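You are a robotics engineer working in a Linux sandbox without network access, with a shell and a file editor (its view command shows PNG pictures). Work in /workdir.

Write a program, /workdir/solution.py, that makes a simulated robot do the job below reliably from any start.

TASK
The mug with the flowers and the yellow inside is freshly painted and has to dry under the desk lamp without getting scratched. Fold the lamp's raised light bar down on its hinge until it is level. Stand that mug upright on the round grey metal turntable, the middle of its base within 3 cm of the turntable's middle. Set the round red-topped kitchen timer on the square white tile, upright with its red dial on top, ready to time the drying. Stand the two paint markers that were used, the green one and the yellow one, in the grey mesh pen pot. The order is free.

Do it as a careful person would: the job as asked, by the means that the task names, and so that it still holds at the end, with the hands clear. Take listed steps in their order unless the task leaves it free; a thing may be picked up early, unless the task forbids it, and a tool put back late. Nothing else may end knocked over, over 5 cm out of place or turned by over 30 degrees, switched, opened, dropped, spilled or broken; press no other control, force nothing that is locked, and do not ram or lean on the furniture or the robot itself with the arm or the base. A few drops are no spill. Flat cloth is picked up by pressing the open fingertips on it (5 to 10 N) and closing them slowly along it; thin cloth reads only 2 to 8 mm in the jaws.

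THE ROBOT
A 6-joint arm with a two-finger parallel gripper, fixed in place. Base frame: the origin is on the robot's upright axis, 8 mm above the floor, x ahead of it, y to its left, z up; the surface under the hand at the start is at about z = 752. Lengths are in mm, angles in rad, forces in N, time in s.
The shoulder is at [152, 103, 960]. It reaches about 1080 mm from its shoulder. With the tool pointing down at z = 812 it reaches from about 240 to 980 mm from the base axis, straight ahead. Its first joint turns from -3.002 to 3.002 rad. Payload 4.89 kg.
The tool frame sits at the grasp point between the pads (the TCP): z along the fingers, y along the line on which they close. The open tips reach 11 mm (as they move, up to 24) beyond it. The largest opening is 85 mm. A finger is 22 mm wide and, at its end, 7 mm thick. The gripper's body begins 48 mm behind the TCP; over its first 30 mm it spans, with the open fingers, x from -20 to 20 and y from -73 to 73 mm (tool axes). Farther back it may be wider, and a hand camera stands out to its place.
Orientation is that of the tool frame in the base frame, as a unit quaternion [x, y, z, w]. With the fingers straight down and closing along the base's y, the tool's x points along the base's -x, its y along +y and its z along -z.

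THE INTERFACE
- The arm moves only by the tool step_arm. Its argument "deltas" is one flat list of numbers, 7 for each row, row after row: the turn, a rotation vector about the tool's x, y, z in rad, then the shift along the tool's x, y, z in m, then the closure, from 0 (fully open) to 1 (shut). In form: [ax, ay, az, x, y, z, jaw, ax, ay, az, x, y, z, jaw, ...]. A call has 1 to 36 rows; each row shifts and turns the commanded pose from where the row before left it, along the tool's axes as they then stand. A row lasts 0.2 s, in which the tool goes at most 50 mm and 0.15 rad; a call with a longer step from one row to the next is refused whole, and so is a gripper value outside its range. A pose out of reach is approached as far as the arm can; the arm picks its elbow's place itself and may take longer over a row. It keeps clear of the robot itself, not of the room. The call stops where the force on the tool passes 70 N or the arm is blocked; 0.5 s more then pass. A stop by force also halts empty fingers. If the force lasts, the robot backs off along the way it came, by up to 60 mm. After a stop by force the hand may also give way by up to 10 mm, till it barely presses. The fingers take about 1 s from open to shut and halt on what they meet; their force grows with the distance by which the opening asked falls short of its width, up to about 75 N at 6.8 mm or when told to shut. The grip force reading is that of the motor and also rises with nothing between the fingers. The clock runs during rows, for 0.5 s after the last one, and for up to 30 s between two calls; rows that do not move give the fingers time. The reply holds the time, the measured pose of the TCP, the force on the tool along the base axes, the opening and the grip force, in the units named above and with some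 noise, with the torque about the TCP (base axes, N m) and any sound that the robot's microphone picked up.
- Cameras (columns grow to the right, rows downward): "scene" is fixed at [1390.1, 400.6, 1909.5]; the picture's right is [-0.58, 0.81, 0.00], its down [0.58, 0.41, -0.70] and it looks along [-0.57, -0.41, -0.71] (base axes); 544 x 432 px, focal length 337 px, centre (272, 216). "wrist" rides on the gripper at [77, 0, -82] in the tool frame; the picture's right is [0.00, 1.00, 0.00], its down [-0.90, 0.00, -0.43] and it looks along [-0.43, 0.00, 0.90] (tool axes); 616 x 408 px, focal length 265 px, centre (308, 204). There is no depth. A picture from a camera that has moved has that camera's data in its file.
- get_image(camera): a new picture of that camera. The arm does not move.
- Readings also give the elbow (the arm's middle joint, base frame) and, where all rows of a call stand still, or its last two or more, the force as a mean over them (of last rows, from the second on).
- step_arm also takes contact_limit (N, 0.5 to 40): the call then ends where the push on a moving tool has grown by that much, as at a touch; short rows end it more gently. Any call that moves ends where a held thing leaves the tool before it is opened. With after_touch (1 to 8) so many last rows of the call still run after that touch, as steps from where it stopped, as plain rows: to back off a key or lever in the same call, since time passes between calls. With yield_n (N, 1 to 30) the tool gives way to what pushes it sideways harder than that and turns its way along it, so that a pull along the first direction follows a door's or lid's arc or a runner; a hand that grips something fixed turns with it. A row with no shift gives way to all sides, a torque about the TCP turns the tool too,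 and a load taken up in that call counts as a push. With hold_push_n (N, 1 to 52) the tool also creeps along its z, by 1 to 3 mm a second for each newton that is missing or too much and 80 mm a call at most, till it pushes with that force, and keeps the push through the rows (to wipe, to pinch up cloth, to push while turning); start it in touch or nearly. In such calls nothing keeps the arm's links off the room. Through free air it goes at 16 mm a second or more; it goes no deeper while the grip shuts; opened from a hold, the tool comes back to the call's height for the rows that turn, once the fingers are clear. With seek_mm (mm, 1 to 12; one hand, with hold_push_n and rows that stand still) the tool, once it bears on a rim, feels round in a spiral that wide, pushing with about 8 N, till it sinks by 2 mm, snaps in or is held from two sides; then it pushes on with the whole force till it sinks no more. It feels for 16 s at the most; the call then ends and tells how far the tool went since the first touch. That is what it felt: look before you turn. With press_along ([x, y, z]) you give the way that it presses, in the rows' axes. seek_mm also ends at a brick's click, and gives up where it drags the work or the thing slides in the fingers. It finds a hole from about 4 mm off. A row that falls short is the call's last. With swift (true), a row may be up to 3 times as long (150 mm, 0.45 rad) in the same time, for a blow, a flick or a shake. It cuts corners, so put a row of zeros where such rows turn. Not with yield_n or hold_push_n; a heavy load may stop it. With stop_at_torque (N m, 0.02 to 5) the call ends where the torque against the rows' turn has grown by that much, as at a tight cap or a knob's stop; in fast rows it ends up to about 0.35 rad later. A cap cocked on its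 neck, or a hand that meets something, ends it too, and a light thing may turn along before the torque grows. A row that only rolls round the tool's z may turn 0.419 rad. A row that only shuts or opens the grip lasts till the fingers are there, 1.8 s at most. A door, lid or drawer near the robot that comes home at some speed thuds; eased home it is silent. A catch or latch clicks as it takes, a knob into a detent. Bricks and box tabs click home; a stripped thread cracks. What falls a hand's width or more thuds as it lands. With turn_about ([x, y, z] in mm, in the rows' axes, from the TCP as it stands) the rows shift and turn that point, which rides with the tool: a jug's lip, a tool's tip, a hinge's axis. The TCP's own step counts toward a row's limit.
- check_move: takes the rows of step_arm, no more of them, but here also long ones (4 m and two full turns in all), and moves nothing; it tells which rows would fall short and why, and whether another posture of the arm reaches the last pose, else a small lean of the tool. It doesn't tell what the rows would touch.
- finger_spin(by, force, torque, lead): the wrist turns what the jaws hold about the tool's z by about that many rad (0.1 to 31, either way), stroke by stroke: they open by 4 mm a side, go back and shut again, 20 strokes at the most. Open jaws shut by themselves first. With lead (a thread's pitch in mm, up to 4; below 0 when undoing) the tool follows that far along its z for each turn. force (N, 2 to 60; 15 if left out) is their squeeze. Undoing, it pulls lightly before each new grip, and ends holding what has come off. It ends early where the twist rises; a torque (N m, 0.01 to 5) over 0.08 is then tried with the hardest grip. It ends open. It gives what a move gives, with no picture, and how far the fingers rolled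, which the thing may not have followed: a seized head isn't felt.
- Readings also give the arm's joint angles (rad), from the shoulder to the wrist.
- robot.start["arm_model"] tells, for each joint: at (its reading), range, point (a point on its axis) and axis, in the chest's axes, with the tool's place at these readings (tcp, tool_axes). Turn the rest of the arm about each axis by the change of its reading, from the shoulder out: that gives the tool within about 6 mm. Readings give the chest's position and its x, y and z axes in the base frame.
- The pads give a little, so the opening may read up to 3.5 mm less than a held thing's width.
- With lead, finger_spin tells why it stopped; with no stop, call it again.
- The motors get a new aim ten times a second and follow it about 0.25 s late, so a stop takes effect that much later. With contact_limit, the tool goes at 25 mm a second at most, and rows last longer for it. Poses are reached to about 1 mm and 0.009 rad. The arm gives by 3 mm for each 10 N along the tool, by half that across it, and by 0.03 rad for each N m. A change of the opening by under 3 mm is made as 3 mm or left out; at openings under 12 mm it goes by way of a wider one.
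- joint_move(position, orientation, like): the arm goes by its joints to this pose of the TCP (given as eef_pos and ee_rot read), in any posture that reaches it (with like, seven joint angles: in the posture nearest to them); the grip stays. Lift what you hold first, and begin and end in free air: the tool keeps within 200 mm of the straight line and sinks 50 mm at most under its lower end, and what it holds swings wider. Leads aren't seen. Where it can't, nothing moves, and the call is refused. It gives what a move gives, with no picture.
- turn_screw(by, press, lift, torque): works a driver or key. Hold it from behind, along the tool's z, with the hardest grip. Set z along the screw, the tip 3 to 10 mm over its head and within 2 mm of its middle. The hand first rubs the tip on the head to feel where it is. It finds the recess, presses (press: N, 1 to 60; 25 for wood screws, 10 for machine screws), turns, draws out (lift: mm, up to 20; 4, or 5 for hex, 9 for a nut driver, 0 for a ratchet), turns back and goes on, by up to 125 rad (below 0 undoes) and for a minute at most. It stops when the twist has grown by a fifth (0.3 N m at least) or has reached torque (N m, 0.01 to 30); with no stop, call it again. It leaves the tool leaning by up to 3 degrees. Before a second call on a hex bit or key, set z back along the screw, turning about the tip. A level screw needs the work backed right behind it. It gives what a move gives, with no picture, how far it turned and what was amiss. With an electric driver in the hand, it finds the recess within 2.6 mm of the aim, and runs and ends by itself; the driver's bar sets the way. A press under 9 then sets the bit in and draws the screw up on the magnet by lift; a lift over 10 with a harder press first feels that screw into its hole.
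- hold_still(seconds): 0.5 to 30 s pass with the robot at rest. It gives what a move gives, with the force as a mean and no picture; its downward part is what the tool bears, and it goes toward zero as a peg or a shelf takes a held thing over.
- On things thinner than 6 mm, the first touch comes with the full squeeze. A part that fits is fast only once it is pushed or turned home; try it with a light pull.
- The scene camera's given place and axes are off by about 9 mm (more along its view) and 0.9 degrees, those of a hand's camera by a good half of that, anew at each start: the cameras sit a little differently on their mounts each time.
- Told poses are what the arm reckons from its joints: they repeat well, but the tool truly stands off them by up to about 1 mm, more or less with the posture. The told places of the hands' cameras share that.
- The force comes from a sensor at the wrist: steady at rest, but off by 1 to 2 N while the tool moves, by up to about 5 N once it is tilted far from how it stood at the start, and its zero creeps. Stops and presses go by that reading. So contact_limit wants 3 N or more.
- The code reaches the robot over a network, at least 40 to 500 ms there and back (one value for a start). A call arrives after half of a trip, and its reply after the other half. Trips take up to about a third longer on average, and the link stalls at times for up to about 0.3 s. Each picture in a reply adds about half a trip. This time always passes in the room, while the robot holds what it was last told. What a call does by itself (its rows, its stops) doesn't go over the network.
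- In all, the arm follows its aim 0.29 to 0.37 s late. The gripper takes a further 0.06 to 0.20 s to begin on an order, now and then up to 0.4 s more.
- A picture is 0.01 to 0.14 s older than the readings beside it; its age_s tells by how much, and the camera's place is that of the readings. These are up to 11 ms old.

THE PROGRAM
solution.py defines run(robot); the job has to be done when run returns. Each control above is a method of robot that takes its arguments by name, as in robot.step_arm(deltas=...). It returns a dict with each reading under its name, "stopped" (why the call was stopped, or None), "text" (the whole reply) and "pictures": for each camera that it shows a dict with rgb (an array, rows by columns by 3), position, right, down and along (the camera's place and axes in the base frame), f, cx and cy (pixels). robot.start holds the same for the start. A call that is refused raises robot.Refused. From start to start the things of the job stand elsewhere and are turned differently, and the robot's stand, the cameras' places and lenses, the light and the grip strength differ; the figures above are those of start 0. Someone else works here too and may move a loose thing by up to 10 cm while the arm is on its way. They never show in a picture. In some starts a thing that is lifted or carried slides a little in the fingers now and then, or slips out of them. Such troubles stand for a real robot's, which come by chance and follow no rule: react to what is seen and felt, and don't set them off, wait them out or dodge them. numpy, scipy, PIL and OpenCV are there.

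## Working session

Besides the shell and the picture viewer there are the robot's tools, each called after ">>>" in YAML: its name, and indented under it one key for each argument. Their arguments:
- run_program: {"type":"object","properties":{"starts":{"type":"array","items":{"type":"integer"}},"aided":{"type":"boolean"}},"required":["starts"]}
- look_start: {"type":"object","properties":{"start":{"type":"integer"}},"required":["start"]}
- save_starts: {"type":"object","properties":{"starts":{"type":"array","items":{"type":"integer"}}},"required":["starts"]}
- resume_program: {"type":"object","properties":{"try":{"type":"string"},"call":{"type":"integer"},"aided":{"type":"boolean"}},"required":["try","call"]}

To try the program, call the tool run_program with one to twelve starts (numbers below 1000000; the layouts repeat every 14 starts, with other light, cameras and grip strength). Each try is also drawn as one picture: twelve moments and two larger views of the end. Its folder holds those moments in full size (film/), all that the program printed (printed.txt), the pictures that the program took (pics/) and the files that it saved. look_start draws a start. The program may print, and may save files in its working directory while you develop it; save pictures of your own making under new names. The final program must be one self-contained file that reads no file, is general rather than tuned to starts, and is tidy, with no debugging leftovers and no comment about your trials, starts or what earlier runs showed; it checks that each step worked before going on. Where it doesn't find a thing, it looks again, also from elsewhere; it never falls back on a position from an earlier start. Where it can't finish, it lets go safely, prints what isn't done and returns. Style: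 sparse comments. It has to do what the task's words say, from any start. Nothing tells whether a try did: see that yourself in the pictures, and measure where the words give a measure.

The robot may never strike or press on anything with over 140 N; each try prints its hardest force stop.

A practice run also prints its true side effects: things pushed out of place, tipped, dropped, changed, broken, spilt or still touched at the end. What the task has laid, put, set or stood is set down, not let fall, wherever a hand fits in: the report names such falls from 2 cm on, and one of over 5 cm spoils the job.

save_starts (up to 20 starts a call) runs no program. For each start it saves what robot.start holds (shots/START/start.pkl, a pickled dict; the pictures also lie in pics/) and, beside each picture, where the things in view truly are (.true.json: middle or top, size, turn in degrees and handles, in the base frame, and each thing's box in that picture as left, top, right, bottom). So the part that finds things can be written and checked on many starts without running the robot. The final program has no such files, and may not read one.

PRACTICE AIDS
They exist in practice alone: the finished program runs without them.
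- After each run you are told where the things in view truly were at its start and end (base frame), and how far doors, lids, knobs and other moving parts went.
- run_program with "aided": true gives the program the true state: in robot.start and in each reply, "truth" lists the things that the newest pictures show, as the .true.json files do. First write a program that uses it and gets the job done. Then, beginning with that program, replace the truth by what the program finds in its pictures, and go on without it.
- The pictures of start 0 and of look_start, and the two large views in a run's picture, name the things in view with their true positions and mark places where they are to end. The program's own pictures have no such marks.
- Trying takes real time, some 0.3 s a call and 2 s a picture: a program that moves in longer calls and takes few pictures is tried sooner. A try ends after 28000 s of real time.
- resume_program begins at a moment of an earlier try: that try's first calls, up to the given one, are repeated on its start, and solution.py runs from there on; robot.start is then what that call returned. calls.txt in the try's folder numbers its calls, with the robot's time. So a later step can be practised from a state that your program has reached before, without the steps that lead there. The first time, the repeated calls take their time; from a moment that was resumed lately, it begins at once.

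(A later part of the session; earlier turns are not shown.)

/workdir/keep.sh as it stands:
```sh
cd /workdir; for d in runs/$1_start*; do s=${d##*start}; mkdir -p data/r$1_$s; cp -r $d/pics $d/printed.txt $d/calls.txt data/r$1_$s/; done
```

>>> run_program:
  starts: [4,6,7,8]

```text
start 4: the program ran to its end; ended at 351 s after 214 calls; force stops 0; side effects: none; picture: runs/022_start4/film.png
truly, at the start (base frame, mm): light bar of the lamp middle [748.0, -327.0, 1291.0], turned to 60.0 degrees (shut 0.0, open 60.0); daisy mug middle [754.0, 409.0, 811.0], turned -135.0 degrees; middle of the banding wheel top [860.0, 183.0, 825.0], turned -135.0 degrees; kitchen timer middle [540.0, -238.0, 780.0], turned 33.0 degrees; test tile middle [658.0, 65.0, 766.0], turned 5.0 degrees; new green paint marker middle [497.0, 124.0, 769.0], turned -135.0 degrees; pen pot middle [451.0, 19.0, 812.0], turned 29.0 degrees; yellow paint marker middle [583.0, 208.0, 769.0], turned -135.0 degrees
truly, at the end (base frame, mm): light bar of the lamp middle [807.0, -268.0, 1148.0], turned to -0.0 degrees (shut 0.0, open 60.0); daisy mug middle [872.0, 205.0, 873.0], turned -114.0 degrees; kitchen timer middle [660.0, 65.0, 786.0], turned 62.0 degrees; test tile middle [659.0, 65.0, 766.0], turned 5.0 degrees; new green paint marker middle [430.0, 32.0, 829.0], turned -87.0 degrees; pen pot middle [451.0, 19.0, 812.0], turned 29.0 degrees; yellow paint marker middle [446.0, -1.0, 829.0], turned -87.0 degrees
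truly, parts that move: light bar of the lamp turns from 0 (shut) to 60 (open) degrees: 60 at the start, -0 to 60 on the way, -0 at the end; dial turns from 0 (shut) to 355 (open) degrees: 0 at the start, 0 to 0 on the way, 0 at the end; lamp switch turns from -10 (shut) to 10 (open) degrees: 10 at the start, 10 to 10 on the way, 10 at the end; wheel head turns from 0 (shut) to 360 (open) degrees: -0 at the start, -0 to 1.1 on the way, 1 at the end
2 1.0
  touch -0.27
  still_there green marker 0.89 0.32
  gripped green marker 12.8 55.8 165.5
  move pot 1.2 24.0 [449.32  34.02 890.54] [ 1.19 -4.47 48.38] 7.35
  still_there pot 1.0 3.04
  review pot [-2.64 -1.37  0.    0.  ] 1.05 1.0
  put touch 0.06 12.8 [2.3, -0.9, 0.4]
  still_there pot 0.83 0.29
  review pot [-0.2   0.17  0.   -0.  ] 1.08 0.81
green marker in pot 0.66 [-16.  12.   4.] [-0.04 -0.04  1.  ]
yellow marker in pot 0.0 [-32.  -4.   4.] [0. 0. 1.]
  still_there pot 0.73 0.48
  review pot [ 0.4 -0.2 -0.  -0. ] 1.09 0.77
  still_there yellow marker 1.0 0.65
  review yellow marker [-0.18 -0.67  0.    0.  ] 1.1 1.0
  move yellow marker 0.0 34.0 [540.17 250.89 788.37] [-45.53   0.   -35.52] 31.18
  still_there yellow marker 0.97 1.53
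  review yellow marker [-0.92  1.28 -0.   -0.  ] 1.06 0.97
  touch -0.37
  still_there yellow marker 0.92 0.85
  gripped yellow marker 12.8 55.8 219.0
  move pot 1.0 24.0 [465.06  -1.78 891.05] [ 3.73  1.27 54.01] 7.09
  still_there pot 0.86 2.86
  review pot [-3.1  -0.95  0.    0.  ] 0.87 0.93
  put touch -0.95 12.8 [2.6, -1.1, 0.5]
  still_there pot 0.79 0.27
  review pot [-0.03 -0.92  0.    0.  ] 1.02 0.83
green marker in pot 0.63 [-12.  12.   4.] [-0.08 -0.08  0.99]
yellow marker in pot 0.79 [  0. -20.   4.] [-0.13  0.    0.99]
  still_there lamp 0.9 0.38
  review lamp [-0.51  0.29  0.3  -0.  ] 1.04 0.9
lamp [ 688.21 -384.26  763.02] [44.68 59.68]
  bar 0.86 [ -0.37  -0.16 -14.23]
  clamp 11.2 [0.1, 4.5, 3.3]
  arc 11.2 [0.8, 5.5, 5.0]
  end None [1.8, 5.4, 6.6]
  still_there lamp 0.92 0.3
  review lamp [ 0.17 -0.19  0.1   0.  ] 1.03 0.92
lamp [ 688.92 -384.59  762.15] [44.72 -0.03]
  still_there timer 1.0 0.03
  review timer [ 0.03 -0.02  0.    0.  ] 1.03 1.0
  still_there tile 1.0 0.34
  review tile None 0.31 1.0
stands_on timer 1.12
  still_there mug 1.0 0.17
  review mug [ 0.  -0.2  0.   0. ] 1.01 1.0
  still_there turntable 0.98 0.19
  review turntable None 0.3 1.0
stands_on mug 3.69
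  still_there pot 0.73 0.75
  review pot [-0.2   0.59 -0.    0.  ] 1.0 0.79
green marker in pot 0.65 [-16.  12.   4.] [-0.04 -0.04  1.  ]
yellow marker in pot 0.77 [  0. -20.   4.] [-0.13  0.    0.99]
  still_there pot 0.83 0.63
  review pot [ 0.52 -0.26  0.   -0.  ] 1.02 0.85
green marker in pot 0.62 [-16.  12.   4.] [-0.04 -0.08  1.  ]
yellow marker in pot 0.78 [  0. -20.   4.] [-0.13  0.    0.99]
  still_there lamp 0.9 0.38
  review lamp [-0.67  0.43  0.97 -0.  ] 1.05 0.9
lamp [ 688.94 -384.35  762.01] [44.6  -0.06]
Done.

start 6: the program ran to its end; ended at 642 s after 309 calls; force stops 0; side effects: none; picture: runs/022_start6/film.png
truly, at the start (base frame, mm): light bar of the lamp middle [828.0, -278.0, 1282.0], turned to 60.0 degrees (shut 0.0, open 60.0); daisy mug middle [786.0, 433.0, 801.0], turned -130.0 degrees; middle of the banding wheel top [893.0, 241.0, 815.0], turned -130.0 degrees; kitchen timer middle [599.0, -227.0, 771.0], turned -99.0 degrees; test tile middle [719.0, 86.0, 756.0], turned 41.0 degrees; new green paint marker middle [537.0, 148.0, 760.0], turned -130.0 degrees; pen pot middle [390.0, 56.0, 802.0], turned -4.0 degrees; yellow paint marker middle [615.0, 240.0, 760.0], turned -130.0 degrees
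truly, at the end (base frame, mm): light bar of the lamp middle [886.0, -207.0, 1146.0], turned to 2.4 degrees (shut 0.0, open 60.0); daisy mug middle [905.0, 265.0, 863.0], turned -110.0 degrees; kitchen timer middle [720.0, 86.0, 777.0], turned -72.0 degrees; test tile middle [719.0, 86.0, 756.0], turned 41.0 degrees; pen pot middle [390.0, 56.0, 802.0], turned -4.0 degrees; yellow paint marker middle [385.0, 78.0, 819.0], turned -91.0 degrees
truly, parts that move: light bar of the lamp turns from 0 (shut) to 60 (open) degrees: 60 at the start, 2.4 to 60 on the way, 2.4 at the end; dial turns from 0 (shut) to 355 (open) degrees: 0 at the start, 0 to 0 on the way, 0 at the end; wheel head turns from 0 (shut) to 360 (open) degrees: -0 at the start, -0.8 to -0 on the way, -0.8 at the end; lamp switch turns from -10 (shut) to 10 (open) degrees: 10 at the start, 10 to 10 on the way, 10 at the end
e lamp 0.9 1.73
  review lamp [ 2.46  0.5  -2.34  0.01] 1.04 0.9
lamp [ 775.58 -339.16  754.11] [50.61  3.5 ]
  bar 1.0 [ -2.49   1.   -14.68]
  clamp 11.2 [-0.8, -1.7, 1.0]
  arc 10.8 [6.2, -3.5, 5.3]
  end stopped in row 4: the force on the tool changed by as much as was asked; the commanded pose now lies on the row's line, as far along as the tool got [3.1, -4.2, 0.1]
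  still_there lamp 0.9 1.35
  review lamp [ 2.12 -0.07 -2.07 -0.  ] 1.06 0.9
lamp [ 776.26 -338.44  754.  ] [50.76  2.96]
  bar 1.0 [-10.07   1.14 -13.95]
  clamp 10.8 [4.2, -6.3, 1.6]
  arc 10.8 [1.9, -3.9, 1.2]
  end stopped in row 3: the force on the tool changed by as much as was asked; the commanded pose now lies on the row's line, as far along as the tool got [1.3, -3.7, 2.1]
  still_there lamp 0.9 1.45
  review lamp [ 2.22 -0.36 -1.96 -0.01] 1.05 0.9
lamp [ 777.22 -338.04  754.08] [50.68  2.83]
  bar 0.98 [ -8.23   1.   -13.74]
  clamp 11.2 [-2.0, -1.3, 1.5]
  arc 10.8 [3.3, -6.2, 0.9]
  end stopped in row 5: the force on the tool changed by as much as was asked; the commanded pose now lies on the row's line, as far along as the tool got [1.3, -3.0, 1.2]
  still_there lamp 0.92 1.68
  review lamp [ 2.5   0.12 -2.04 -0.  ] 1.05 0.9
lamp [ 777.89 -336.94  754.18] [50.96  2.73]
  bar 0.98 [ -8.61   1.23 -13.46]
  clamp 11.2 [1.6, -2.9, 3.2]
  arc 10.8 [2.4, -5.0, 3.4]
  end stopped in row 4: the force on the tool changed by as much as was asked; the commanded pose now lies on the row's line, as far along as the tool got [4.1, -3.6, 3.8]
  still_there lamp 0.9 3.28
  review lamp [ 3.38  1.74 -2.14 -0.01] 1.05 0.9
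lamp [ 779.74 -334.39  754.4 ] [50.56  2.4 ]
  still_there timer 1.0 0.14
  review timer [-0.13  0.08  0.    0.  ] 0.98 1.0
  still_there tile 1.0 0.39
  review tile None 0.35 1.0
stands_on timer 1.38
  still_there mug 0.98 0.37
  review mug [ 0.16 -0.3  -0.    0.  ] 0.92 0.98
  still_there turntable 0.98 0.2
  review turntable None 0.42 0.98
stands_on mug 5.56
  still_there pot 0.71 1.01
  review pot [ 2.85  0.22 -0.    0.  ] 0.94 0.77
green marker in pot 0.74 [ -4. -20.   4.] [-0.28  0.16  0.95]
yellow marker in pot 0.75 [-4. 24.  4.] [-0.08 -0.08  0.99]
  still_there pot 0.71 0.75
  review pot [-1.75 -1.45  0.   -0.  ] 0.94 0.65
green marker in pot 0.75 [  0. -16.   4.] [-0.32  0.16  0.93]
yellow marker in pot 0.74 [ 0. 24.  4.] [-0.13 -0.04  0.99]
  still_there lamp 0.9 0.78
  review lamp [ 1.55 -0.8  -2.35 -0.  ] 1.06 0.9
lamp [ 779.81 -334.43  754.28] [50.51  2.35]
Done.

start 7: the program ran to its end; ended at 362 s after 214 calls; force stops 0; side effects: none; picture: runs/022_start7/film.png
truly, at the start (base frame, mm): light bar of the lamp middle [771.0, -354.0, 1280.0], turned to 60.0 degrees (shut 0.0, open 60.0); daisy mug middle [790.0, 360.0, 800.0], turned -133.0 degrees; middle of the banding wheel top [860.0, 161.0, 814.0], turned -133.0 degrees; kitchen timer middle [493.0, -187.0, 769.0], turned -100.0 degrees; test tile middle [656.0, 43.0, 755.0], turned -145.0 degrees; new green paint marker middle [501.0, 85.0, 758.0], turned -133.0 degrees; pen pot middle [387.0, -69.0, 801.0], turned 106.0 degrees; yellow paint marker middle [582.0, 173.0, 758.0], turned -133.0 degrees
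truly, at the end (base frame, mm): light bar of the lamp middle [829.0, -292.0, 1137.0], turned to -0.0 degrees (shut 0.0, open 60.0); daisy mug middle [872.0, 183.0, 862.0], turned -112.0 degrees; kitchen timer middle [657.0, 44.0, 775.0], turned -76.0 degrees; test tile middle [656.0, 43.0, 755.0], turned -145.0 degrees; new green paint marker middle [363.0, -62.0, 818.0], turned -80.0 degrees; pen pot middle [387.0, -69.0, 801.0], turned 106.0 degrees; yellow paint marker middle [380.0, -46.0, 818.0], turned -97.0 degrees
truly, parts that move: light bar of the lamp turns from 0 (shut) to 60 (open) degrees: 60 at the start, -0 to 60 on the way, -0 at the end; dial turns from 0 (shut) to 355 (open) degrees: 0 at the start, 0 to 0.2 on the way, 0.1 at the end; lamp switch turns from -10 (shut) to 10 (open) degrees: 10 at the start, 10 to 10 on the way, 10 at the end; wheel head turns from 0 (shut) to 360 (open) degrees: -0 at the start, -0.4 to -0 on the way, -0.4 at the end
  -0.  ] 1.11 1.0
  touch -0.37
  still_there green marker 0.89 1.86
  gripped green marker 12.8 72.2 168.7
  move pot 1.2 24.0 [380.71 -54.11 880.81] [ 8.93 -4.47 48.6 ] 7.32
  still_there pot 0.93 2.55
  review pot [ 2.45  1.39 -0.   -0.  ] 0.89 0.93
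  put touch 0.39 12.8 [0.3, 0.4, -0.7]
  still_there pot 0.81 0.36
  review pot [ 0.17 -0.24 -0.   -0.  ] 1.07 0.77
green marker in pot 0.76 [ -8. -16.   4.] [-0.2   0.32  0.93]
yellow marker in pot 0.06 [24. 12.  4.] [-0.12 -0.17  0.98]
  still_there pot 0.83 0.46
  review pot [-0.22  0.69  0.   -0.  ] 1.06 0.83
  still_there yellow marker 1.0 0.44
  review yellow marker [ 0.35 -0.28  0.    0.  ] 1.07 1.0
  move yellow marker 0.0 34.0 [537.71 213.91 777.87] [-42.72   0.   -35.52] 31.18
  still_there yellow marker 1.0 2.34
  review yellow marker [-1.06  2.12 -0.   -0.  ] 1.02 0.97
  touch -0.57
  still_there yellow marker 0.95 2.3
  gripped yellow marker 12.8 72.0 225.5
  move pot 1.6 24.0 [399.75 -46.04 879.51] [-6.87 -1.27 53.95] 6.77
  still_there pot 0.86 2.33
  review pot None 0.59 0.97
  put touch -0.51 12.8 [-0.4, 0.8, -0.5]
  still_there pot 0.77 0.22
  review pot [ 0.1  -0.13  0.    0.  ] 1.03 0.81
green marker in pot 0.77 [ -8. -20.   4.] [-0.19  0.35  0.92]
yellow marker in pot 0.7 [ 0. 24.  4.] [-0.13  0.    0.99]
  still_there lamp 0.94 0.39
  review lamp [-0.37 -0.23  0.03 -0.  ] 1.05 0.94
lamp [ 715.04 -413.8   752.56] [47.11 59.64]
  bar 0.86 [-0.44  0.03 -4.6 ]
  clamp 11.2 [3.4, -1.7, 1.2]
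  arc 11.2 [4.1, 2.2, 7.6]
  end None [4.5, 2.7, 7.3]
  still_there lamp 0.92 1.55
  review lamp [0.82 1.38 0.06 0.01] 1.06 0.92
lamp [ 715.91 -412.33  752.38] [47.28 -0.25]
  still_there timer 1.0 0.31
  review timer [-0.31 -0.03  0.    0.  ] 0.99 1.0
  still_there tile 1.0 0.33
  review tile None 0.33 1.0
stands_on timer 0.3
  still_there mug 1.0 0.26
  review mug [ 0.11  0.1  -0.    0.  ] 0.95 0.96
  still_there turntable 0.96 0.28
  review turntable None 0.33 0.96
stands_on mug 4.43
  still_there pot 0.81 0.22
  review pot [ 1.98 -0.99  0.   -0.  ] 1.02 0.62
green marker in pot 0.77 [ -8. -16.   4.] [-0.2   0.32  0.93]
yellow marker in pot 0.71 [-4. 24.  4.] [-0.08 -0.04  1.  ]
  still_there pot 0.79 1.64
  review pot [-1.65  0.03 -0.    0.  ] 0.96 0.79
green marker in pot 0.77 [ -8. -16.   4.] [-0.2   0.32  0.93]
yellow marker in pot 0.72 [ 0. 24.  4.] [-0.13  0.    0.99]
  still_there lamp 0.92 0.25
  review lamp [-0.1  -0.14  0.24  0.  ] 1.06 0.92
lamp [ 715.97 -412.48  752.33] [47.27 -0.22]
Done.

start 8: the program ran to its end; ended at 404 s after 224 calls; force stops 0; side effects: none; picture: runs/022_start8/film.png
truly, at the start (base frame, mm): light bar of the lamp middle [763.0, -426.0, 1294.0], turned to 60.0 degrees (shut 0.0, open 60.0); daisy mug middle [794.0, 303.0, 813.0], turned -142.0 degrees; middle of the banding wheel top [929.0, 69.0, 827.0], turned -142.0 degrees; kitchen timer middle [498.0, -244.0, 783.0], turned -105.0 degrees; test tile middle [745.0, -16.0, 768.0], turned -104.0 degrees; new green paint marker middle [562.0, 49.0, 772.0], turned -142.0 degrees; pen pot middle [380.0, -106.0, 814.0], turned 99.0 degrees; yellow paint marker middle [656.0, 124.0, 772.0], turned -142.0 degrees
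truly, at the end (base frame, mm): light bar of the lamp middle [829.0, -374.0, 1151.0], turned to -0.0 degrees (shut 0.0, open 60.0); daisy mug middle [945.0, 88.0, 875.0], turned -123.0 degrees; kitchen timer middle [746.0, -16.0, 789.0], turned -80.0 degrees; test tile middle [745.0, -16.0, 768.0], turned -104.0 degrees; pen pot middle [380.0, -106.0, 814.0], turned 99.0 degrees; yellow paint marker middle [370.0, -87.0, 831.0], turned -76.0 degrees
truly, parts that move: light bar of the lamp turns from 0 (shut) to 60 (open) degrees: 60 at the start, -0 to 60 on the way, -0 at the end; dial turns from 0 (shut) to 355 (open) degrees: 0 at the start, 0 to 0.1 on the way, 0.1 at the end; wheel head turns from 0 (shut) to 360 (open) degrees: -0 at the start, -0.4 to -0 on the way, -0.4 at the end; lamp switch turns from -10 (shut) to 10 (open) degrees: 10 at the start, 10 to 10 on the way, 10 at the end
 review green marker [ 0.88 -2.19 -0.   -0.  ] 1.06 0.95
  touch 1.5
  gripped green marker 12.9 91.5 199.3
  move pot 1.2 24.0 [376.86 -91.2  891.58] [12.14 -4.47 48.59] 7.2
  still_there pot 0.93 1.78
  review pot [-1.54  1.11 -0.    0.  ] 0.85 0.93
  put touch 1.52 12.9 [0.6, -1.5, -1.5]
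  still_there pot 0.79 0.31
  review pot [-0.22  0.11  0.   -0.  ] 0.95 0.77
green marker in pot 0.74 [  0. -32.   4.] [-0.27  0.27  0.92]
yellow marker in pot 0.01 [-12. -16.   4.] [-0.04 -0.13  0.99]
  still_there pot 0.75 0.18
  review pot [-0.01  0.18  0.   -0.  ] 0.99 0.73
  still_there yellow marker 1.0 0.45
  review yellow marker [-0.39  0.24 -0.   -0.  ] 1.04 1.0
  move yellow marker 0.0 34.0 [619.02 171.04 789.  ] [-51.63  -0.   -35.52] 31.18
  still_there yellow marker 0.97 1.15
  review yellow marker [ 0.32 -1.19 -0.   -0.01] 0.98 1.0
  touch 1.3
  still_there yellow marker 0.89 3.79
  gripped yellow marker 12.9 91.6 258.6
  move pot 1.0 24.0 [387.91 -79.56 890.6 ] [13.54 -1.27 54.27] 6.59
  still_there pot 0.81 1.65
  review pot None 0.65 1.0
  put touch 0.8 12.9 [0.6, -1.7, -0.4]
  still_there pot 0.79 0.29
  review pot [ 0.29 -0.3  -0.    0.  ] 0.92 0.77
green marker in pot 0.74 [  0. -32.   4.] [-0.27  0.27  0.92]
yellow marker in pot 0.6 [-4. 20.  4.] [-0.13 -0.04  0.99]
  still_there lamp 0.88 0.39
  review lamp [ 0.74 -0.61 -1.35  0.  ] 1.04 0.88
lamp [ 697.81 -477.11  764.91] [38.23 60.  ]
  bar 0.93 [0.03 0.18 2.21]
  clamp 10.9 [1.2, 1.0, -5.0]
  arc 11.2 [2.6, 0.7, -0.3]
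  end None [1.2, 2.6, 1.7]
  still_there lamp 0.88 0.94
  review lamp [ 1.37  0.06 -1.15  0.  ] 1.06 0.88
lamp [ 698.67 -476.57  764.7 ] [38.49  0.09]
  still_there timer 1.0 0.08
  review timer [-0.05  0.03 -0.    0.  ] 0.99 1.0
  still_there tile 1.0 0.31
  review tile None 0.25 1.0
stands_on timer 0.82
  still_there mug 0.98 0.29
  review mug [-0.17  0.23  0.    0.  ] 0.91 0.98
  still_there turntable 0.98 0.33
  review turntable None 0.35 0.98
stands_on mug 3.79
  still_there pot 0.77 0.28
  review pot [-0.08  0.2   0.   -0.  ] 0.88 0.77
green marker in pot 0.74 [  0. -32.   4.] [-0.27  0.27  0.92]
yellow marker in pot 0.6 [-4. 20.  4.] [-0.13 -0.04  0.99]
  still_there pot 0.77 0.66
  review pot [-0.36  0.56  0.    0.  ] 0.91 0.77
green marker in pot 0.74 [  0. -32.   4.] [-0.27  0.27  0.92]
yellow marker in pot 0.58 [-4. 16.  4.] [-0.13  0.    0.99]
  still_there lamp 0.9 0.22
  review lamp [ 0.55 -0.08 -0.94  0.  ] 1.05 0.9
lamp [ 698.69 -476.35  764.92] [38.44  0.03]
Done.
```

```bash
cd /workdir && bash keep.sh 022; for s in 4 6 7 8; do echo == $s; grep -A1 "Trouble\|MOVED\|^  touch" runs/022_start$s/printed.txt | grep -v "^--" | tr '\n' ';'; echo; done; grep -n "table\|lamp\|bar\|clamp\|arc\|  end" runs/022_start6/printed.txt | cut -c1-200; grep -h "clamp\|arc\|  end" runs/02[01]_start*/printed.txt | cut -c1-80 | paste - - -
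```

```text
== 4
  touch None;  still_there timer 0.77 0.96;  touch None;  still_there mug 0.89 0.59;  touch -0.27;  still_there green marker 0.89 0.32;  touch -0.37;  still_there yellow marker 0.92 0.85;
== 6
  touch None;  still_there timer 0.83 1.87;  touch None;  still_there mug 0.5 3.47;  touch None;  gripped mug 7.2 91.8 176.7;  touch 1.51;  still_there green marker 0.89 5.41;  touch 1.41;  gripped green marker 12.8 91.4 252.9;  touch 1.61;  still_there yellow marker 0.95 3.9;
== 7
  touch None;  still_there timer 0.83 0.71;  touch None;  still_there mug 0.82 0.75;  touch -0.37;  still_there green marker 0.89 1.86;  touch -0.57;  still_there yellow marker 0.95 2.3;
== 8
  touch None;  still_there timer 0.83 1.28;  touch None;  still_there mug 0.72 1.81;  touch 1.4;  still_there green marker 0.54 5.39;  touch 1.5;  gripped green marker 12.9 91.5 199.3;  touch 1.3;  still_there yellow marker 0.89 3.79;
1:table 752.93 [751.93 753.94] True
2:table 752.04 [751.93 753.8  751.58 753.06 752.04] True
3:survey turntable [893.8  240.97 752.04  -0.  ] 1.01
10:survey lamp [ 775.44 -340.68  752.04    0.87] 1.05
12:  still_there lamp 0.9 0.69
13:  review lamp [ 0.35 -0.6   0.    0.  ] 1.05 0.9
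14:lamp [ 774.46 -340.48  754.31] [49.82 59.86]
35:  still_there turntable 1.0 0.47
36:  review turntable [0.11 0.46 0.   0.  ] 1.01 1.0
51:  move turntable 0.26 33.0 [886.   279.36 900.5 ] [ 15.15   0.21 -17.14] 90.0
52:  still_there turntable 1.0 1.32
53:  review turntable [ 1.26 -0.29  0.   -0.  ] 0.76 1.0
55:  still_there turntable 0.81 1.04
58:  still_there turntable 0.94 0.42
59:  review turntable None 0.42 0.98
103:  still_there lamp 0.9 1.02
104:  review lamp [ 1.84 -0.81 -2.27  0.  ] 1.05 0.9
105:lamp [ 774.57 -340.42  754.38] [49.95 59.81]
106:  bar 0.92 [ -0.2    0.29 -12.3 ]
107:  clamp 10.8 [-0.1, -3.8, 1.2]
108:  arc 10.8 [3.0, -4.3, 7.3]
109:  end stopped in row 2: the force on the tool changed by as much as was asked; the commanded pose now lies on the row's line, as far along as the tool got [-2.0, -2.0, 1.7]
110:  still_there lamp 0.9 1.73
111:  review lamp [ 2.46  0.5  -2.34  0.01] 1.04 0.9
112:lamp [ 775.58 -339.16  754.11] [50.61  3.5 ]
113:  bar 1.0 [ -2.49   1.   -14.68]
114:  clamp 11.2 [-0.8, -1.7, 1.0]
115:  arc 10.8 [6.2, -3.5, 5.3]
116:  end stopped in row 4: the force on the tool changed by as much as was asked; the commanded pose now lies on the row's line, as far along as the tool got [3.1, -4.2, 0.1]
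117:  still_there lamp 0.9 1.35
118:  review lamp [ 2.12 -0.07 -2.07 -0.  ] 1.06 0.9
119:lamp [ 776.26 -338.44  754.  ] [50.76  2.96]
120:  bar 1.0 [-10.07   1.14 -13.95]
121:  clamp 10.8 [4.2, -6.3, 1.6]
122:  arc 10.8 [1.9, -3.9, 1.2]
123:  end stopped in row 3: the force on the tool changed by as much as was asked; the commanded pose now lies on the row's line, as far along as the tool got [1.3, -3.7, 2.1]
124:  still_there lamp 0.9 1.45
125:  review lamp [ 2.22 -0.36 -1.96 -0.01] 1.05 0.9
126:lamp [ 777.22 -338.04  754.08] [50.68  2.83]
127:  bar 0.98 [ -8.23   1.   -13.74]
128:  clamp 11.2 [-2.0, -1.3, 1.5]
129:  arc 10.8 [3.3, -6.2, 0.9]
130:  end stopped in row 5: the force on the tool changed by as much as was asked; the commanded pose now lies on the row's line, as far along as the tool got [1.3, -3.0, 1.2]
131:  still_there lamp 0.92 1.68
132:  review lamp [ 2.5   0.12 -2.04 -0.  ] 1.05 0.9
133:lamp [ 777.89 -336.94  754.18] [50.96  2.73]
134:  bar 0.98 [ -8.61   1.23 -13.46]
135:  clamp 11.2 [1.6, -2.9, 3.2]
136:  arc 10.8 [2.4, -5.0, 3.4]
137:  end stopped in row 4: the force on the tool changed by as much as was asked; the commanded pose now lies on the row's line, as far along as the tool got [4.1, -3.6, 3.8]
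138:  still_there lamp 0.9 3.28
139:  review lamp [ 3.38  1.74 -2.14 -0.01] 1.05 0.9
140:lamp [ 779.74 -334.39  754.4 ] [50.56  2.4 ]
148:  still_there turntable 0.98 0.2
149:  review turntable None 0.42 0.98
159:  still_there lamp 0.9 0.78
160:  review lamp [ 1.55 -0.8  -2.35 -0.  ] 1.06 0.9
161:lamp [ 779.81 -334.43  754.28] [50.51  2.35]
  clamp 10.8 [-7.1, 1.0, 1.0]	  arc 10.8 [-7.2, 1.9, 4.0]	  end None [-7.3, 2.1, 4.1]
  clamp 10.8 [-1.2, -3.2, 3.3]	  arc 11.2 [0.8, -3.2, 5.8]	  end None [0.6, -2.9, 7.6]
  clamp 10.8 [1.5, -1.8, -0.6]	  arc 11.2 [1.7, 0.2, 5.5]	  end None [3.3, -0.1, 3.8]
  clamp 10.9 [-3.6, 0.0, 0.2]	  arc 11.2 [0.4, -0.4, 6.4]	  end None [-0.2, 0.3, 6.0]
  clamp 11.2 [-1.3, -3.8, 2.4]	  arc 11.2 [0.4, -2.0, 5.9]	  end None [0.6, -2.0, 5.8]
  clamp 11.2 [-2.5, 3.0, 1.3]	  arc 11.2 [1.5, 2.5, 6.7]	  end None [1.5, 2.3, 5.0]
  clamp 10.8 [1.0, -1.6, -2.2]	  arc 11.2 [3.3, 0.4, 4.0]	  end None [2.5, 0.5, 3.9]
```

```bash
cd /workdir && sed -n 195,260p runs/022_start6/calls.txt | cut -c1-200; ls runs/022_start6/film
```

```text
195 423.2 s check_move
196 425.9 s step_arm
197 426.2 s get_image
198 428.0 s step_arm
199 428.4 s check_move
200 434.0 s step_arm
201 434.3 s get_image
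202 439.3 s step_arm
203 441.8 s step_arm
204 443.5 s step_arm
205 445.1 s step_arm
206 447.0 s step_arm
207 449.8 s step_arm
208 450.2 s check_move
209 455.0 s step_arm
210 455.3 s get_image
211 456.8 s check_move
212 459.9 s step_arm
213 460.3 s get_image
214 461.0 s check_move
215 463.7 s step_arm
216 464.1 s get_image
217 465.9 s step_arm
218 466.3 s check_move
219 471.8 s step_arm
220 472.2 s get_image
221 477.4 s step_arm
222 479.9 s step_arm
223 481.5 s step_arm
224 483.0 s step_arm
225 485.1 s step_arm
226 488.0 s step_arm
227 488.5 s check_move
228 493.2 s step_arm
229 493.5 s get_image
230 495.0 s check_move
231 498.0 s step_arm
232 498.4 s get_image
233 499.1 s check_move
234 501.8 s step_arm
235 502.1 s get_image
236 504.1 s step_arm
237 504.5 s check_move
238 510.0 s step_arm
239 510.4 s get_image
240 515.5 s step_arm
241 518.0 s step_arm
242 519.7 s step_arm
243 521.7 s step_arm
244 523.8 s step_arm
245 526.6 s step_arm
246 527.1 s check_move
247 531.8 s step_arm
248 532.2 s get_image
249 533.6 s check_move
250 536.7 s step_arm
251 537.1 s get_image
252 537.7 s check_move
253 540.6 s step_arm
254 541.0 s get_image
255 542.9 s step_arm
256 543.2 s check_move
257 548.8 s step_arm
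258 549.1 s get_image
259 554.1 s step_arm
260 556.6 s step_arm
00_0s.png
01_23s.png
02_63s.png
03_97s.png
04_126s.png
05_160s.png
06_205s.png
07_255s.png
08_323s.png
09_428s.png
10_537s.png
11_642s.png
```

```bash
cd /workdir && ls && wc -l src/*.py && cat src/a_core.py src/b_arm.py
```

```text
build.sh
data
dev.py
edit.py
keep.sh
pics
runs
shots
solution.py
src
start0
t1.py
t10.py
t11.py
t12.py
t2.py
t3.py
t4.py
t5.py
t6.py
t7.py
t8.py
t9.py
tmp
tools.py
  275 src/a_core.py
  199 src/b_arm.py
  121 src/c_view.py
  349 src/d_find.py
  176 src/e_desk.py
  306 src/f_job.py
    7 src/w_debug.py
   19 src/x_common.py
  106 src/x_exp1.py
   30 src/x_exp10.py
   16 src/x_exp2.py
   55 src/x_exp3.py
   19 src/x_exp4.py
   11 src/x_exp5.py
   18 src/x_exp6.py
   21 src/x_exp7.py
   30 src/x_exp8.py
   30 src/x_exp9.py
 1788 total
"""Sets up a painted mug to dry: mug on the turntable, timer on the tile, markers in the pot, lamp level.

Lengths are in mm and angles in rad, in the robot's base frame.
"""
import heapq
import itertools
from contextlib import suppress
from dataclasses import dataclass
from functools import partial

import cv2
import numpy as np
from scipy import ndimage
from scipy.optimize import least_squares
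from scipy.spatial.transform import Rotation

UP = np.array([0.0, 0.0, 1.0])
TOOL_DOWN = np.diag([-1.0, 1.0, -1.0])
OPEN = 85.0
TABLE_GUESS = 758.0
STILL = (0.0,) * 6
CAMERA_AT = np.array([77.0, 0.0, -82.0])
TIGHTEST_ELBOW = 2.7

MUG_R, MUG_WALL, MUG_H, MUG_HANDLE = 41.0, 5.0, 96.0, 83.0
WHEEL_R, WHEEL_H = 90.0, 62.0
TIMER_R, TIMER_H = 31.0, 60.0
TILE_HALF, TILE_H = 50.0, 6.0
POT_R, POT_H, POT_FLOOR = 40.0, 98.0, 4.0
PEN_R, PEN_FOOT, PEN_COLLAR, PEN_TOP = 6.2, 62.5, -34.0, -76.0
LAMP_BASE, POLE_H, BAR_LENGTH = (54.0, 79.0, 15.0), 385.0, 330.0
SPONGE = (45.0, 32.0, 33.0)
MARKERS = ("green marker", "yellow marker")


class Trouble(Exception):
    """A step did not work out; it may be tried again."""


class NoWay(Trouble):
    """The hand cannot get there."""


class Missing(Trouble):
    """A thing was looked for everywhere in vain."""


# ---------------------------------------------------------------- geometry

def unit(v):
    v = np.asarray(v, float)
    return v / np.linalg.norm(v, axis=-1, keepdims=True)


def heading(angle):
    angle = np.asarray(angle, float)
    return np.stack([np.cos(angle), np.sin(angle), np.zeros_like(angle)], -1)


def bearing(v):
    return np.arctan2(v[1], v[0])


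def wrap(angle):
    return (angle + np.pi) % (2 * np.pi) - np.pi


def turn(vector):
    return Rotation.from_rotvec(vector).as_matrix()


def at_height(p, z):
    return np.array([p[0], p[1], z], float)


def apart(a, b):
    return float(np.hypot(a[0] - b[0], a[1] - b[1]))


def tool_frame(yaw, tilt=0.0):
    """Fingers down and leaning by tilt toward yaw; the camera is on the side away from yaw."""
    return turn(UP * yaw) @ turn([0, -tilt, 0]) @ TOOL_DOWN


def looking(eye, target, yaw):
    """The tool pose that puts the camera at eye, with the target in the picture above the fingers."""
    R = tool_frame(yaw)
    ray, wanted = R @ unit([-0.23, 0.0, 0.97]), unit(target - eye)
    axis = np.cross(ray, wanted)
    R = turn(axis / max(np.linalg.norm(axis), 1e-9) * np.arctan2(np.linalg.norm(axis), ray @ wanted)) @ R
    return eye - R @ CAMERA_AT, R


def tip_reach(width):
    """How far the fingertips stand beyond the TCP at this opening."""
    return np.sqrt(57.2 ** 2 - (width / 2 - 5.2) ** 2) - 32.8


def beads(a, b, radius, gap=None):
    """A row of spheres (x, y, z, radius) from a to b."""
    a, b = np.asarray(a, float), np.asarray(b, float)
    n = int(np.linalg.norm(b - a) / (gap or radius)) + 2
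    return np.c_[np.linspace(a, b, n), np.full(n, radius)]


def drum_spheres(radius, height):
    """Spheres that fill an upright drum standing at the origin."""
    wall = heading(np.linspace(0, 2 * np.pi, 20, endpoint=False)) * (radius - 8)
    core = beads(UP * 0.8 * radius, UP * (height - 0.8 * radius), 0.8 * radius)
    return np.vstack([core, *(beads(p + UP * 8, p + UP * (height - 8), 10) for p in wall)])


def hand_spheres(width):
    """The gripper and its camera in the tool frame."""
    tip, half = tip_reach(width), width / 2
    crank = 0.59 - np.arcsin((half - 5.2) / 57.2)
    parts = [beads([0, 0, -100], [0, 0, -145], 42, 20), beads([77, -8, -92], [77, 8, -92], 24),
             beads([35, 0, -125], [70, 0, -105], 16)]
    parts += [beads([x, -14, -56], [x, 14, -56], 8) for x in (-12, 12)]
    for side in (-1, 1):
        for x in (-7.5, 0.0, 7.5):
            parts.append(beads([x, side * (half + 3.5), tip - 3.5], [x, side * (half + 3.5), tip - 36], 3.7, 5))
        for x in (-7, 7):
            joint = [x, side * (half + 25), tip - 51]
            parts.append(beads([x, side * (half + 9), tip - 24], joint, 7))
            parts.append(beads(joint, [x, side * (30.6 + 31.7 * np.cos(crank)), 31.7 * np.sin(crank) - 83.5], 8))
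        for x in (-13, 13):
            parts.append(beads([x, side * (half + 8), tip - 45], [x, side * 13, -78], 7))
    return np.vstack(parts)


class Kinematics:
    """Closed-form elbow-up solution for the arm, with its measures taken from the arm's own model."""

    def __init__(self, start):
        model = start["arm_model"]
        keep = [0, 1, 3, 4, 5, 6]
        point = np.array(model["point"])[keep] + np.array(start["chest position"])
        self.limits = np.array(model["range"])[keep]
        across = np.array(model["axis"][1])
        self.root = point[0]
        self.offsets = (point - self.root) @ across
        flat = point - np.outer(self.offsets, across)
        self.upper = np.linalg.norm(flat[2] - flat[1])
        self.fore = np.linalg.norm(flat[3] - flat[2])
        tcp = np.array(model["tcp"]) + np.array(start["chest position"])
        tool_z = Rotation.from_quat(start["ee_rot"]).as_matrix()[:, 2]
        self.tool = (tcp - point[4]) @ tool_z
        self.wrist = np.linalg.norm(tcp - self.tool * tool_z - point[4])

    def solve(self, P, R):
        """For n poses: the joint angles, the room left in them (below 0: out of reach) and the arm's spheres."""
        z = R[:, :, 2]
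        centre = P - self.tool * z
        rel = centre - self.root
        radius = np.maximum(np.hypot(rel[:, 0], rel[:, 1]), self.offsets[4] + 1)
        q1 = np.arctan2(rel[:, 1], rel[:, 0]) - np.arcsin(self.offsets[4] / radius)
        u, v = heading(q1), heading(q1 + np.pi / 2)
        q5 = np.arccos(np.clip((z * v).sum(1), -1, 1))
        pitch = np.arctan2((z * u).sum(1), -z[:, 2])
        link = u * np.cos(pitch)[:, None] + UP * np.sin(pitch)[:, None]
        q6 = np.arctan2((R[:, :, 1] * link).sum(1), -(R[:, :, 0] * link).sum(1))
        knuckle = centre - self.wrist * link
        out, rise = ((knuckle - self.root) * u).sum(1), knuckle[:, 2] - self.root[2]
        bend = (out ** 2 + rise ** 2 - self.upper ** 2 - self.fore ** 2) / (2 * self.upper * self.fore)
        q3 = np.arccos(np.clip(bend, -1, 1))
        q2 = np.arctan2(out, rise) - np.arctan2(self.fore * np.sin(q3), self.upper + self.fore * np.cos(q3))
        q = np.stack([q1, q2, q3, pitch + q2 + q3, q5, q6], 1)
        room = np.minimum(q - self.limits[:, 0], self.limits[:, 1] - q).min(1)
        stretch = self.upper + self.fore - np.hypot(out, rise)
        room = np.minimum.reduce([room, stretch / 200, TIGHTEST_ELBOW - q3, np.sin(q5) - 0.3, (radius - 230) / 200])
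        elbow = self.root + self.upper * (u * np.sin(q2)[:, None] + UP * np.cos(q2)[:, None])
        inner = knuckle - v * (self.offsets[4] - self.offsets[3])
        rods = [(elbow + v * self.offsets[1], elbow, 65, 3), (elbow + v * self.offsets[2], inner, 48, 9),
                (inner - 15 * v, knuckle, 48, 4), (knuckle - 15 * link, centre, 48, 4),
                (centre - 15 * z, centre + 85 * z, 46, 4)]
        spheres = [np.c_[a + (b - a) * s, np.full(len(P), r)] for a, b, r, n in rods for s in np.linspace(0, 1, n)]
        return q, room, np.stack(spheres, 1)


@dataclass
class Drum:
    """An upright round obstacle; with a wall it is an open tube."""
    top: np.ndarray
    radius: float
    wall: float = 0.0

    def distance(self, X):
        side = np.hypot(X[..., 0] - self.top[0], X[..., 1] - self.top[1]) - self.radius
        if self.wall:
            side = np.abs(side + self.wall / 2) - self.wall / 2
        above = X[..., 2] - self.top[2]
        return np.hypot(np.maximum(side, 0), np.maximum(above, 0)) + np.minimum(np.maximum(side, above), 0)


@dataclass
class Rod:
    a: np.ndarray
    b: np.ndarray
    radius: float

    def distance(self, X):
        d = self.b - self.a
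        s = np.clip((X - self.a) @ d / (d @ d), 0, 1)
        return np.linalg.norm(X - self.a - s[..., None] * d, axis=-1) - self.radius


@dataclass
class Block:
    centre: np.ndarray
    yaw: float
    half: tuple

    def distance(self, X):
        d = np.abs((X - self.centre) @ turn(UP * self.yaw)) - self.half
        return np.linalg.norm(np.maximum(d, 0), axis=-1) + np.minimum(d.max(-1), 0)


@dataclass
class Plane:
    point: np.ndarray
    normal: np.ndarray

    def distance(self, X):
        return (X - self.point) @ self.normal


def carried(spheres, P, R):
    """Spheres of the tool frame, placed at each of n poses."""
    X = np.einsum("nij,kj->nki", R, spheres[:, :3]) + P[:, None]
    return np.concatenate([X, np.broadcast_to(spheres[None, :, 3:], X.shape[:2] + (1,))], 2)


def gaps(spheres, obstacles):
    """For each obstacle, its distance from the nearest sphere."""
    return np.array([(o.distance(spheres[..., :3]) - spheres[..., 3]).min() for o in obstacles])


def moved(pose, by):
    return pose[0] + by, pose[1]


def split_turn(p, R):
    """A tool orientation as (yaw, lean x, lean y), the yaw counted from the way to p."""
    q = Rotation.from_matrix(R @ TOOL_DOWN).as_quat()
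    yaw = 2 * np.arctan2(q[2], q[3])
    ahead = bearing(p) - 0.2
    yaw = ahead + wrap(yaw - ahead)
    lean = Rotation.from_matrix(turn(-UP * yaw) @ R @ TOOL_DOWN).as_rotvec()
    return np.array([yaw, lean[0], lean[1]])


def sweep(poses, step=20.0, turn_step=0.08, ease=False):
    """Poses along straight lines through the given ones; a held upright thing stays upright."""
    Ps, Rs = [poses[0][0][None]], [poses[0][1][None]]
    for (p0, R0), (p1, R1) in zip(poses, poses[1:]):
        a0, a1 = split_turn(p0, R0), split_turn(p1, R1)
        swing = np.hypot(a1[0] - a0[0], np.linalg.norm(a1[1:] - a0[1:]))
        n = max(np.linalg.norm(p1 - p0) / step, swing / turn_step)
        if n < 1e-3:
            continue
        pace = np.ones(int(np.ceil(n)))
        if ease and n > 2:
            pace = np.r_[0.3, 0.7, pace[:-2], 0.7, 0.3]
        s = (np.cumsum(pace) / pace.sum())[:, None]
        a = a0 + (a1 - a0) * s
        Ps.append(p0 + (p1 - p0) * s)
        Rs.append(turn(a[:, :1] * UP) @ turn(np.c_[a[:, 1:], 0 * s]) @ TOOL_DOWN)
    return np.vstack(Ps), np.vstack(Rs)


def rows_along(P, R):
    """The steps (turn, shift in m) from each pose to the next, in the tool's axes."""
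    return [(*Rotation.from_matrix(R[i].T @ R[i + 1]).as_rotvec(), *(R[i].T @ (P[i + 1] - P[i]) / 1000))
            for i in range(len(P) - 1)]


# ---------------------------------------------------------------- motion

HUB = np.array([520.0, 80.0, 0.0])  # the arm is at ease above this spot


@dataclass
class Move:
    """A way to take or leave a thing: a last look from ready, then from above to pose, and off to leave."""
    cost: float
    width: float
    ready: tuple
    above: tuple
    pose: tuple
    leave: tuple


class Arm:
    """Moves the tool along planned lines and keeps the newest readings."""

    def __init__(self, robot):
        self.robot = robot
        self.kin = Kinematics(robot.start)
        self.reading = robot.start
        self.asked = OPEN
        self.load = np.zeros((0, 4))
        self.aim = self.pose

    @property
    def pose(self):
        return np.array(self.reading["eef_pos"], float), Rotation.from_quat(self.reading["ee_rot"]).as_matrix()

    @property
    def width(self):
        return float(self.reading["grip_width"])

    @property
    def bears(self):
        """Whether something keeps the fingers apart."""
        return self.width > self.asked + 1.5

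    def hand(self, width=None):
        return np.vstack([hand_spheres(self.width if width is None else width), self.load])

    def clearances(self, poses, obstacles, hand, slack=0.06):
        """The least distance to each obstacle along the poses; far below zero where they are out of reach."""
        P, R = sweep(poses, 12.0)
        q, room, links = self.kin.solve(P, R)
        if room.min() < slack or (len(q) > 1 and np.abs(np.diff(q, axis=0)).max() > 0.6):
            return np.full(len(obstacles), -1e3)
        return np.minimum(gaps(links, obstacles) - 15, gaps(carried(hand, P, R), obstacles))

    def call(self, control, rows, **options):
        try:
            return control(deltas=[float(x) for row in rows for x in (*row, 1 - self.asked / OPEN)], **options)
        except self.robot.Refused as refusal:
            raise NoWay(f"a move was refused ({refusal})") from refusal

    def reaches(self, poses):
        """Whether the robot itself finds the poses in reach and clear of its own body."""
        rows = rows_along(*sweep([self.aim, *poses], 150.0, 0.45))
        return not rows or "fall short" not in self.call(self.robot.check_move, rows[:36])["text"]

    def send(self, rows, **options):
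        self.reading = self.call(self.robot.step_arm, rows, **options)
        if self.reading["stopped"]:
            self.aim = self.pose
        return self.reading["stopped"]

    def follow(self, poses, speed=200.0, trust=0.5, **options):
        """Goes through the poses; returns why it was stopped, if it was.

        Rows count from the commanded pose, which is tracked in self.aim; trust is how far the
        measured pose may correct it afterwards (0 while something holds the tool off its aim).
        """
        P, R = sweep([self.aim, *poses], speed * 0.2, min(0.14, speed * 0.001), ease=speed > 50)
        rows = rows_along(P, R)
        rows += [STILL] * (not options or not rows)
        for first in range(0, len(rows), 36):
            stopped = self.send(rows[first:first + 36], **options)
            if stopped:
                return stopped
        p, Q = self.pose
        off = Rotation.from_matrix(R[-1].T @ Q).as_rotvec()
        self.aim = P[-1] + trust * (p - P[-1]), R[-1] @ turn(trust * off)
        return None

    def go(self, *poses, speed=200.0):
        for _ in range(3):
            stopped = self.follow(poses, speed)
            if stopped:
                raise Trouble(f"the arm was stopped ({stopped})")
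            if np.linalg.norm(self.pose[0] - poses[-1][0]) < 3:
                return
            poses, speed = poses[-1:], 50.0
        if np.linalg.norm(self.pose[0] - poses[-1][0]) > 8:
            raise Trouble("the arm fell short of its aim")

    def shift(self, by, speed=100.0):
        self.go(moved(self.aim, by), speed=speed)

    def feel(self, pose, force, speed):
        """Moves slowly toward the pose; tells whether it touched something."""
        stopped = self.follow([pose], speed, contact_limit=force)
        if stopped and "left the tool" in stopped:
            raise Trouble("the thing slipped out of the fingers")
        return bool(stopped)

    def lower(self, pose, force, beyond=10.0, careful=8.0):
        """Feels its way down to the pose and beyond; returns how far above it the touch came, or None."""
        slow, touch = moved(pose, UP * careful), np.inf
        for _ in range(4):
            touched = self.aim[0][2] > slow[0][2] + 4 and self.feel(slow, force, 25.0)
            if not touched and not self.feel(moved(pose, -UP * beyond), force, 10.0):
                return None
            before, touch = touch, self.pose[0][2] - pose[0][2]
            if touch < 4 or before - touch < 1.5:  # an early touch counts once it repeats
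                break
        return touch

    def grip(self, width):
        self.asked = float(np.clip(width, 0, OPEN))
        self.send([STILL] * 2)

    def ways(self, goal):
        """Ways to the goal, the lowest first; a load stays low for as long as it can."""
        p, R = self.pose
        if len(self.load) and goal[0][2] > p[2] + 15:
            for share in np.arange(0.9, 0.0, -0.1):
                foot = p + share * (at_height(goal[0], p[2]) - p)
                yield [(foot, R), (at_height(foot, min(goal[0][2], p[2] + 100)), R), goal]
        yield [goal]
        for rise, pull in itertools.product((0, 15, *range(30, 330, 30)), (0.0, 0.3, 0.7)):
            top = max(p[2], goal[0][2]) + rise
            a, b = (at_height(end + pull * (HUB - end), top) for end in (p, goal[0]))
            yield [(a, R), (b, goal[1]), goal]

    def free_ways(self, goal, obstacles):
        """The ways that keep well clear of everything, then the tighter ones."""
        here, hand, tight = self.pose, self.hand(), []
        margin = 18.0 if len(self.load) else 30.0
        ends = np.minimum(*(self.clearances([pose], obstacles, hand, 0.01) for pose in (here, goal)))
        for way in self.ways(goal):
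            room = self.clearances([here, *way], obstacles, hand, 0.01)
            lack = (np.minimum(margin, ends - 1) - room).max()
            if room.min() > -100 and lack <= 0:
                yield way
            elif room.min() > -100 and (room >= np.minimum(8, ends - 2)).all():
                tight.append((lack, way))
        yield from (way for _, way in sorted(tight, key=lambda item: item[0]))

    def travel(self, goal, obstacles, then=()):
        """Goes to the goal by a free way, from whose end the poses in then can be reached."""
        for way in itertools.islice(self.free_ways(goal, obstacles), 6):
            if self.reaches([*way, *then]):
                return self.go(*way, speed=130.0 if len(self.load) else 230.0)
        raise NoWay("there is no free way")

    def ranked(self, moves, obstacles, enough):
        """The moves that leave the hand room, best first: clearance, up to enough, is traded against cost."""
        queue = sorted((move.cost - enough, i, False, move) for i, move in enumerate(moves))
        while queue:
            _, i, measured, move = heapq.heappop(queue)
            if measured:
                yield move
                continue
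            room = min(self.clearances([move.ready, move.above, move.pose], obstacles, self.hand(move.width)).min(),
                       self.clearances([move.pose, move.leave], obstacles, hand_spheres(move.width)).min(), enough)
            if room > 1.5:
                heapq.heappush(queue, (move.cost - room, i, True, move))

    def begin(self, moves, obstacles):
        """Goes to where the first of the moves that can be made begins, and returns that move."""
        for move in itertools.islice(moves, 8):
            if not len(self.load) and self.asked != move.width:
                self.grip(move.width)
            with suppress(NoWay):
                self.travel(move.ready, obstacles, [move.above, move.pose, move.leave])
                return move
        raise NoWay("there is no room for the hand")

    def viewpoint(self, target, distance, obstacles, side=None):
        """A free pose from which the camera sees the target, as nearly from above (or from that side) as may be."""
        ahead, hand = bearing(target), self.hand()
        options = []
        for slant, way, yaw in itertools.product(np.arange(0.1, 1.1, 0.15), *[(0.0, 0.6, -0.6, 1.2, -1.2)] * 2):
            ray = heading(ahead + way) * np.sin(slant) - UP * np.cos(slant)
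            cost = slant + 0.05 * abs(way) + 0.1 * abs(yaw)
            if side is not None:
                cost = abs(slant - 0.55) + abs(way - side) + 0.1 * abs(yaw - way)
            options.append((cost, ray, ahead + yaw))
        for _, ray, yaw in sorted(options, key=lambda option: option[0]):
            eye = target - ray * distance
            pose = looking(eye, target, yaw)
            sight = beads(eye, target - ray * 130, 12)
            if self.clearances([pose], obstacles, hand).min() > 30 and gaps(sight, obstacles).min() > 0:
                return pose
        raise NoWay("there is no place to look from")
```

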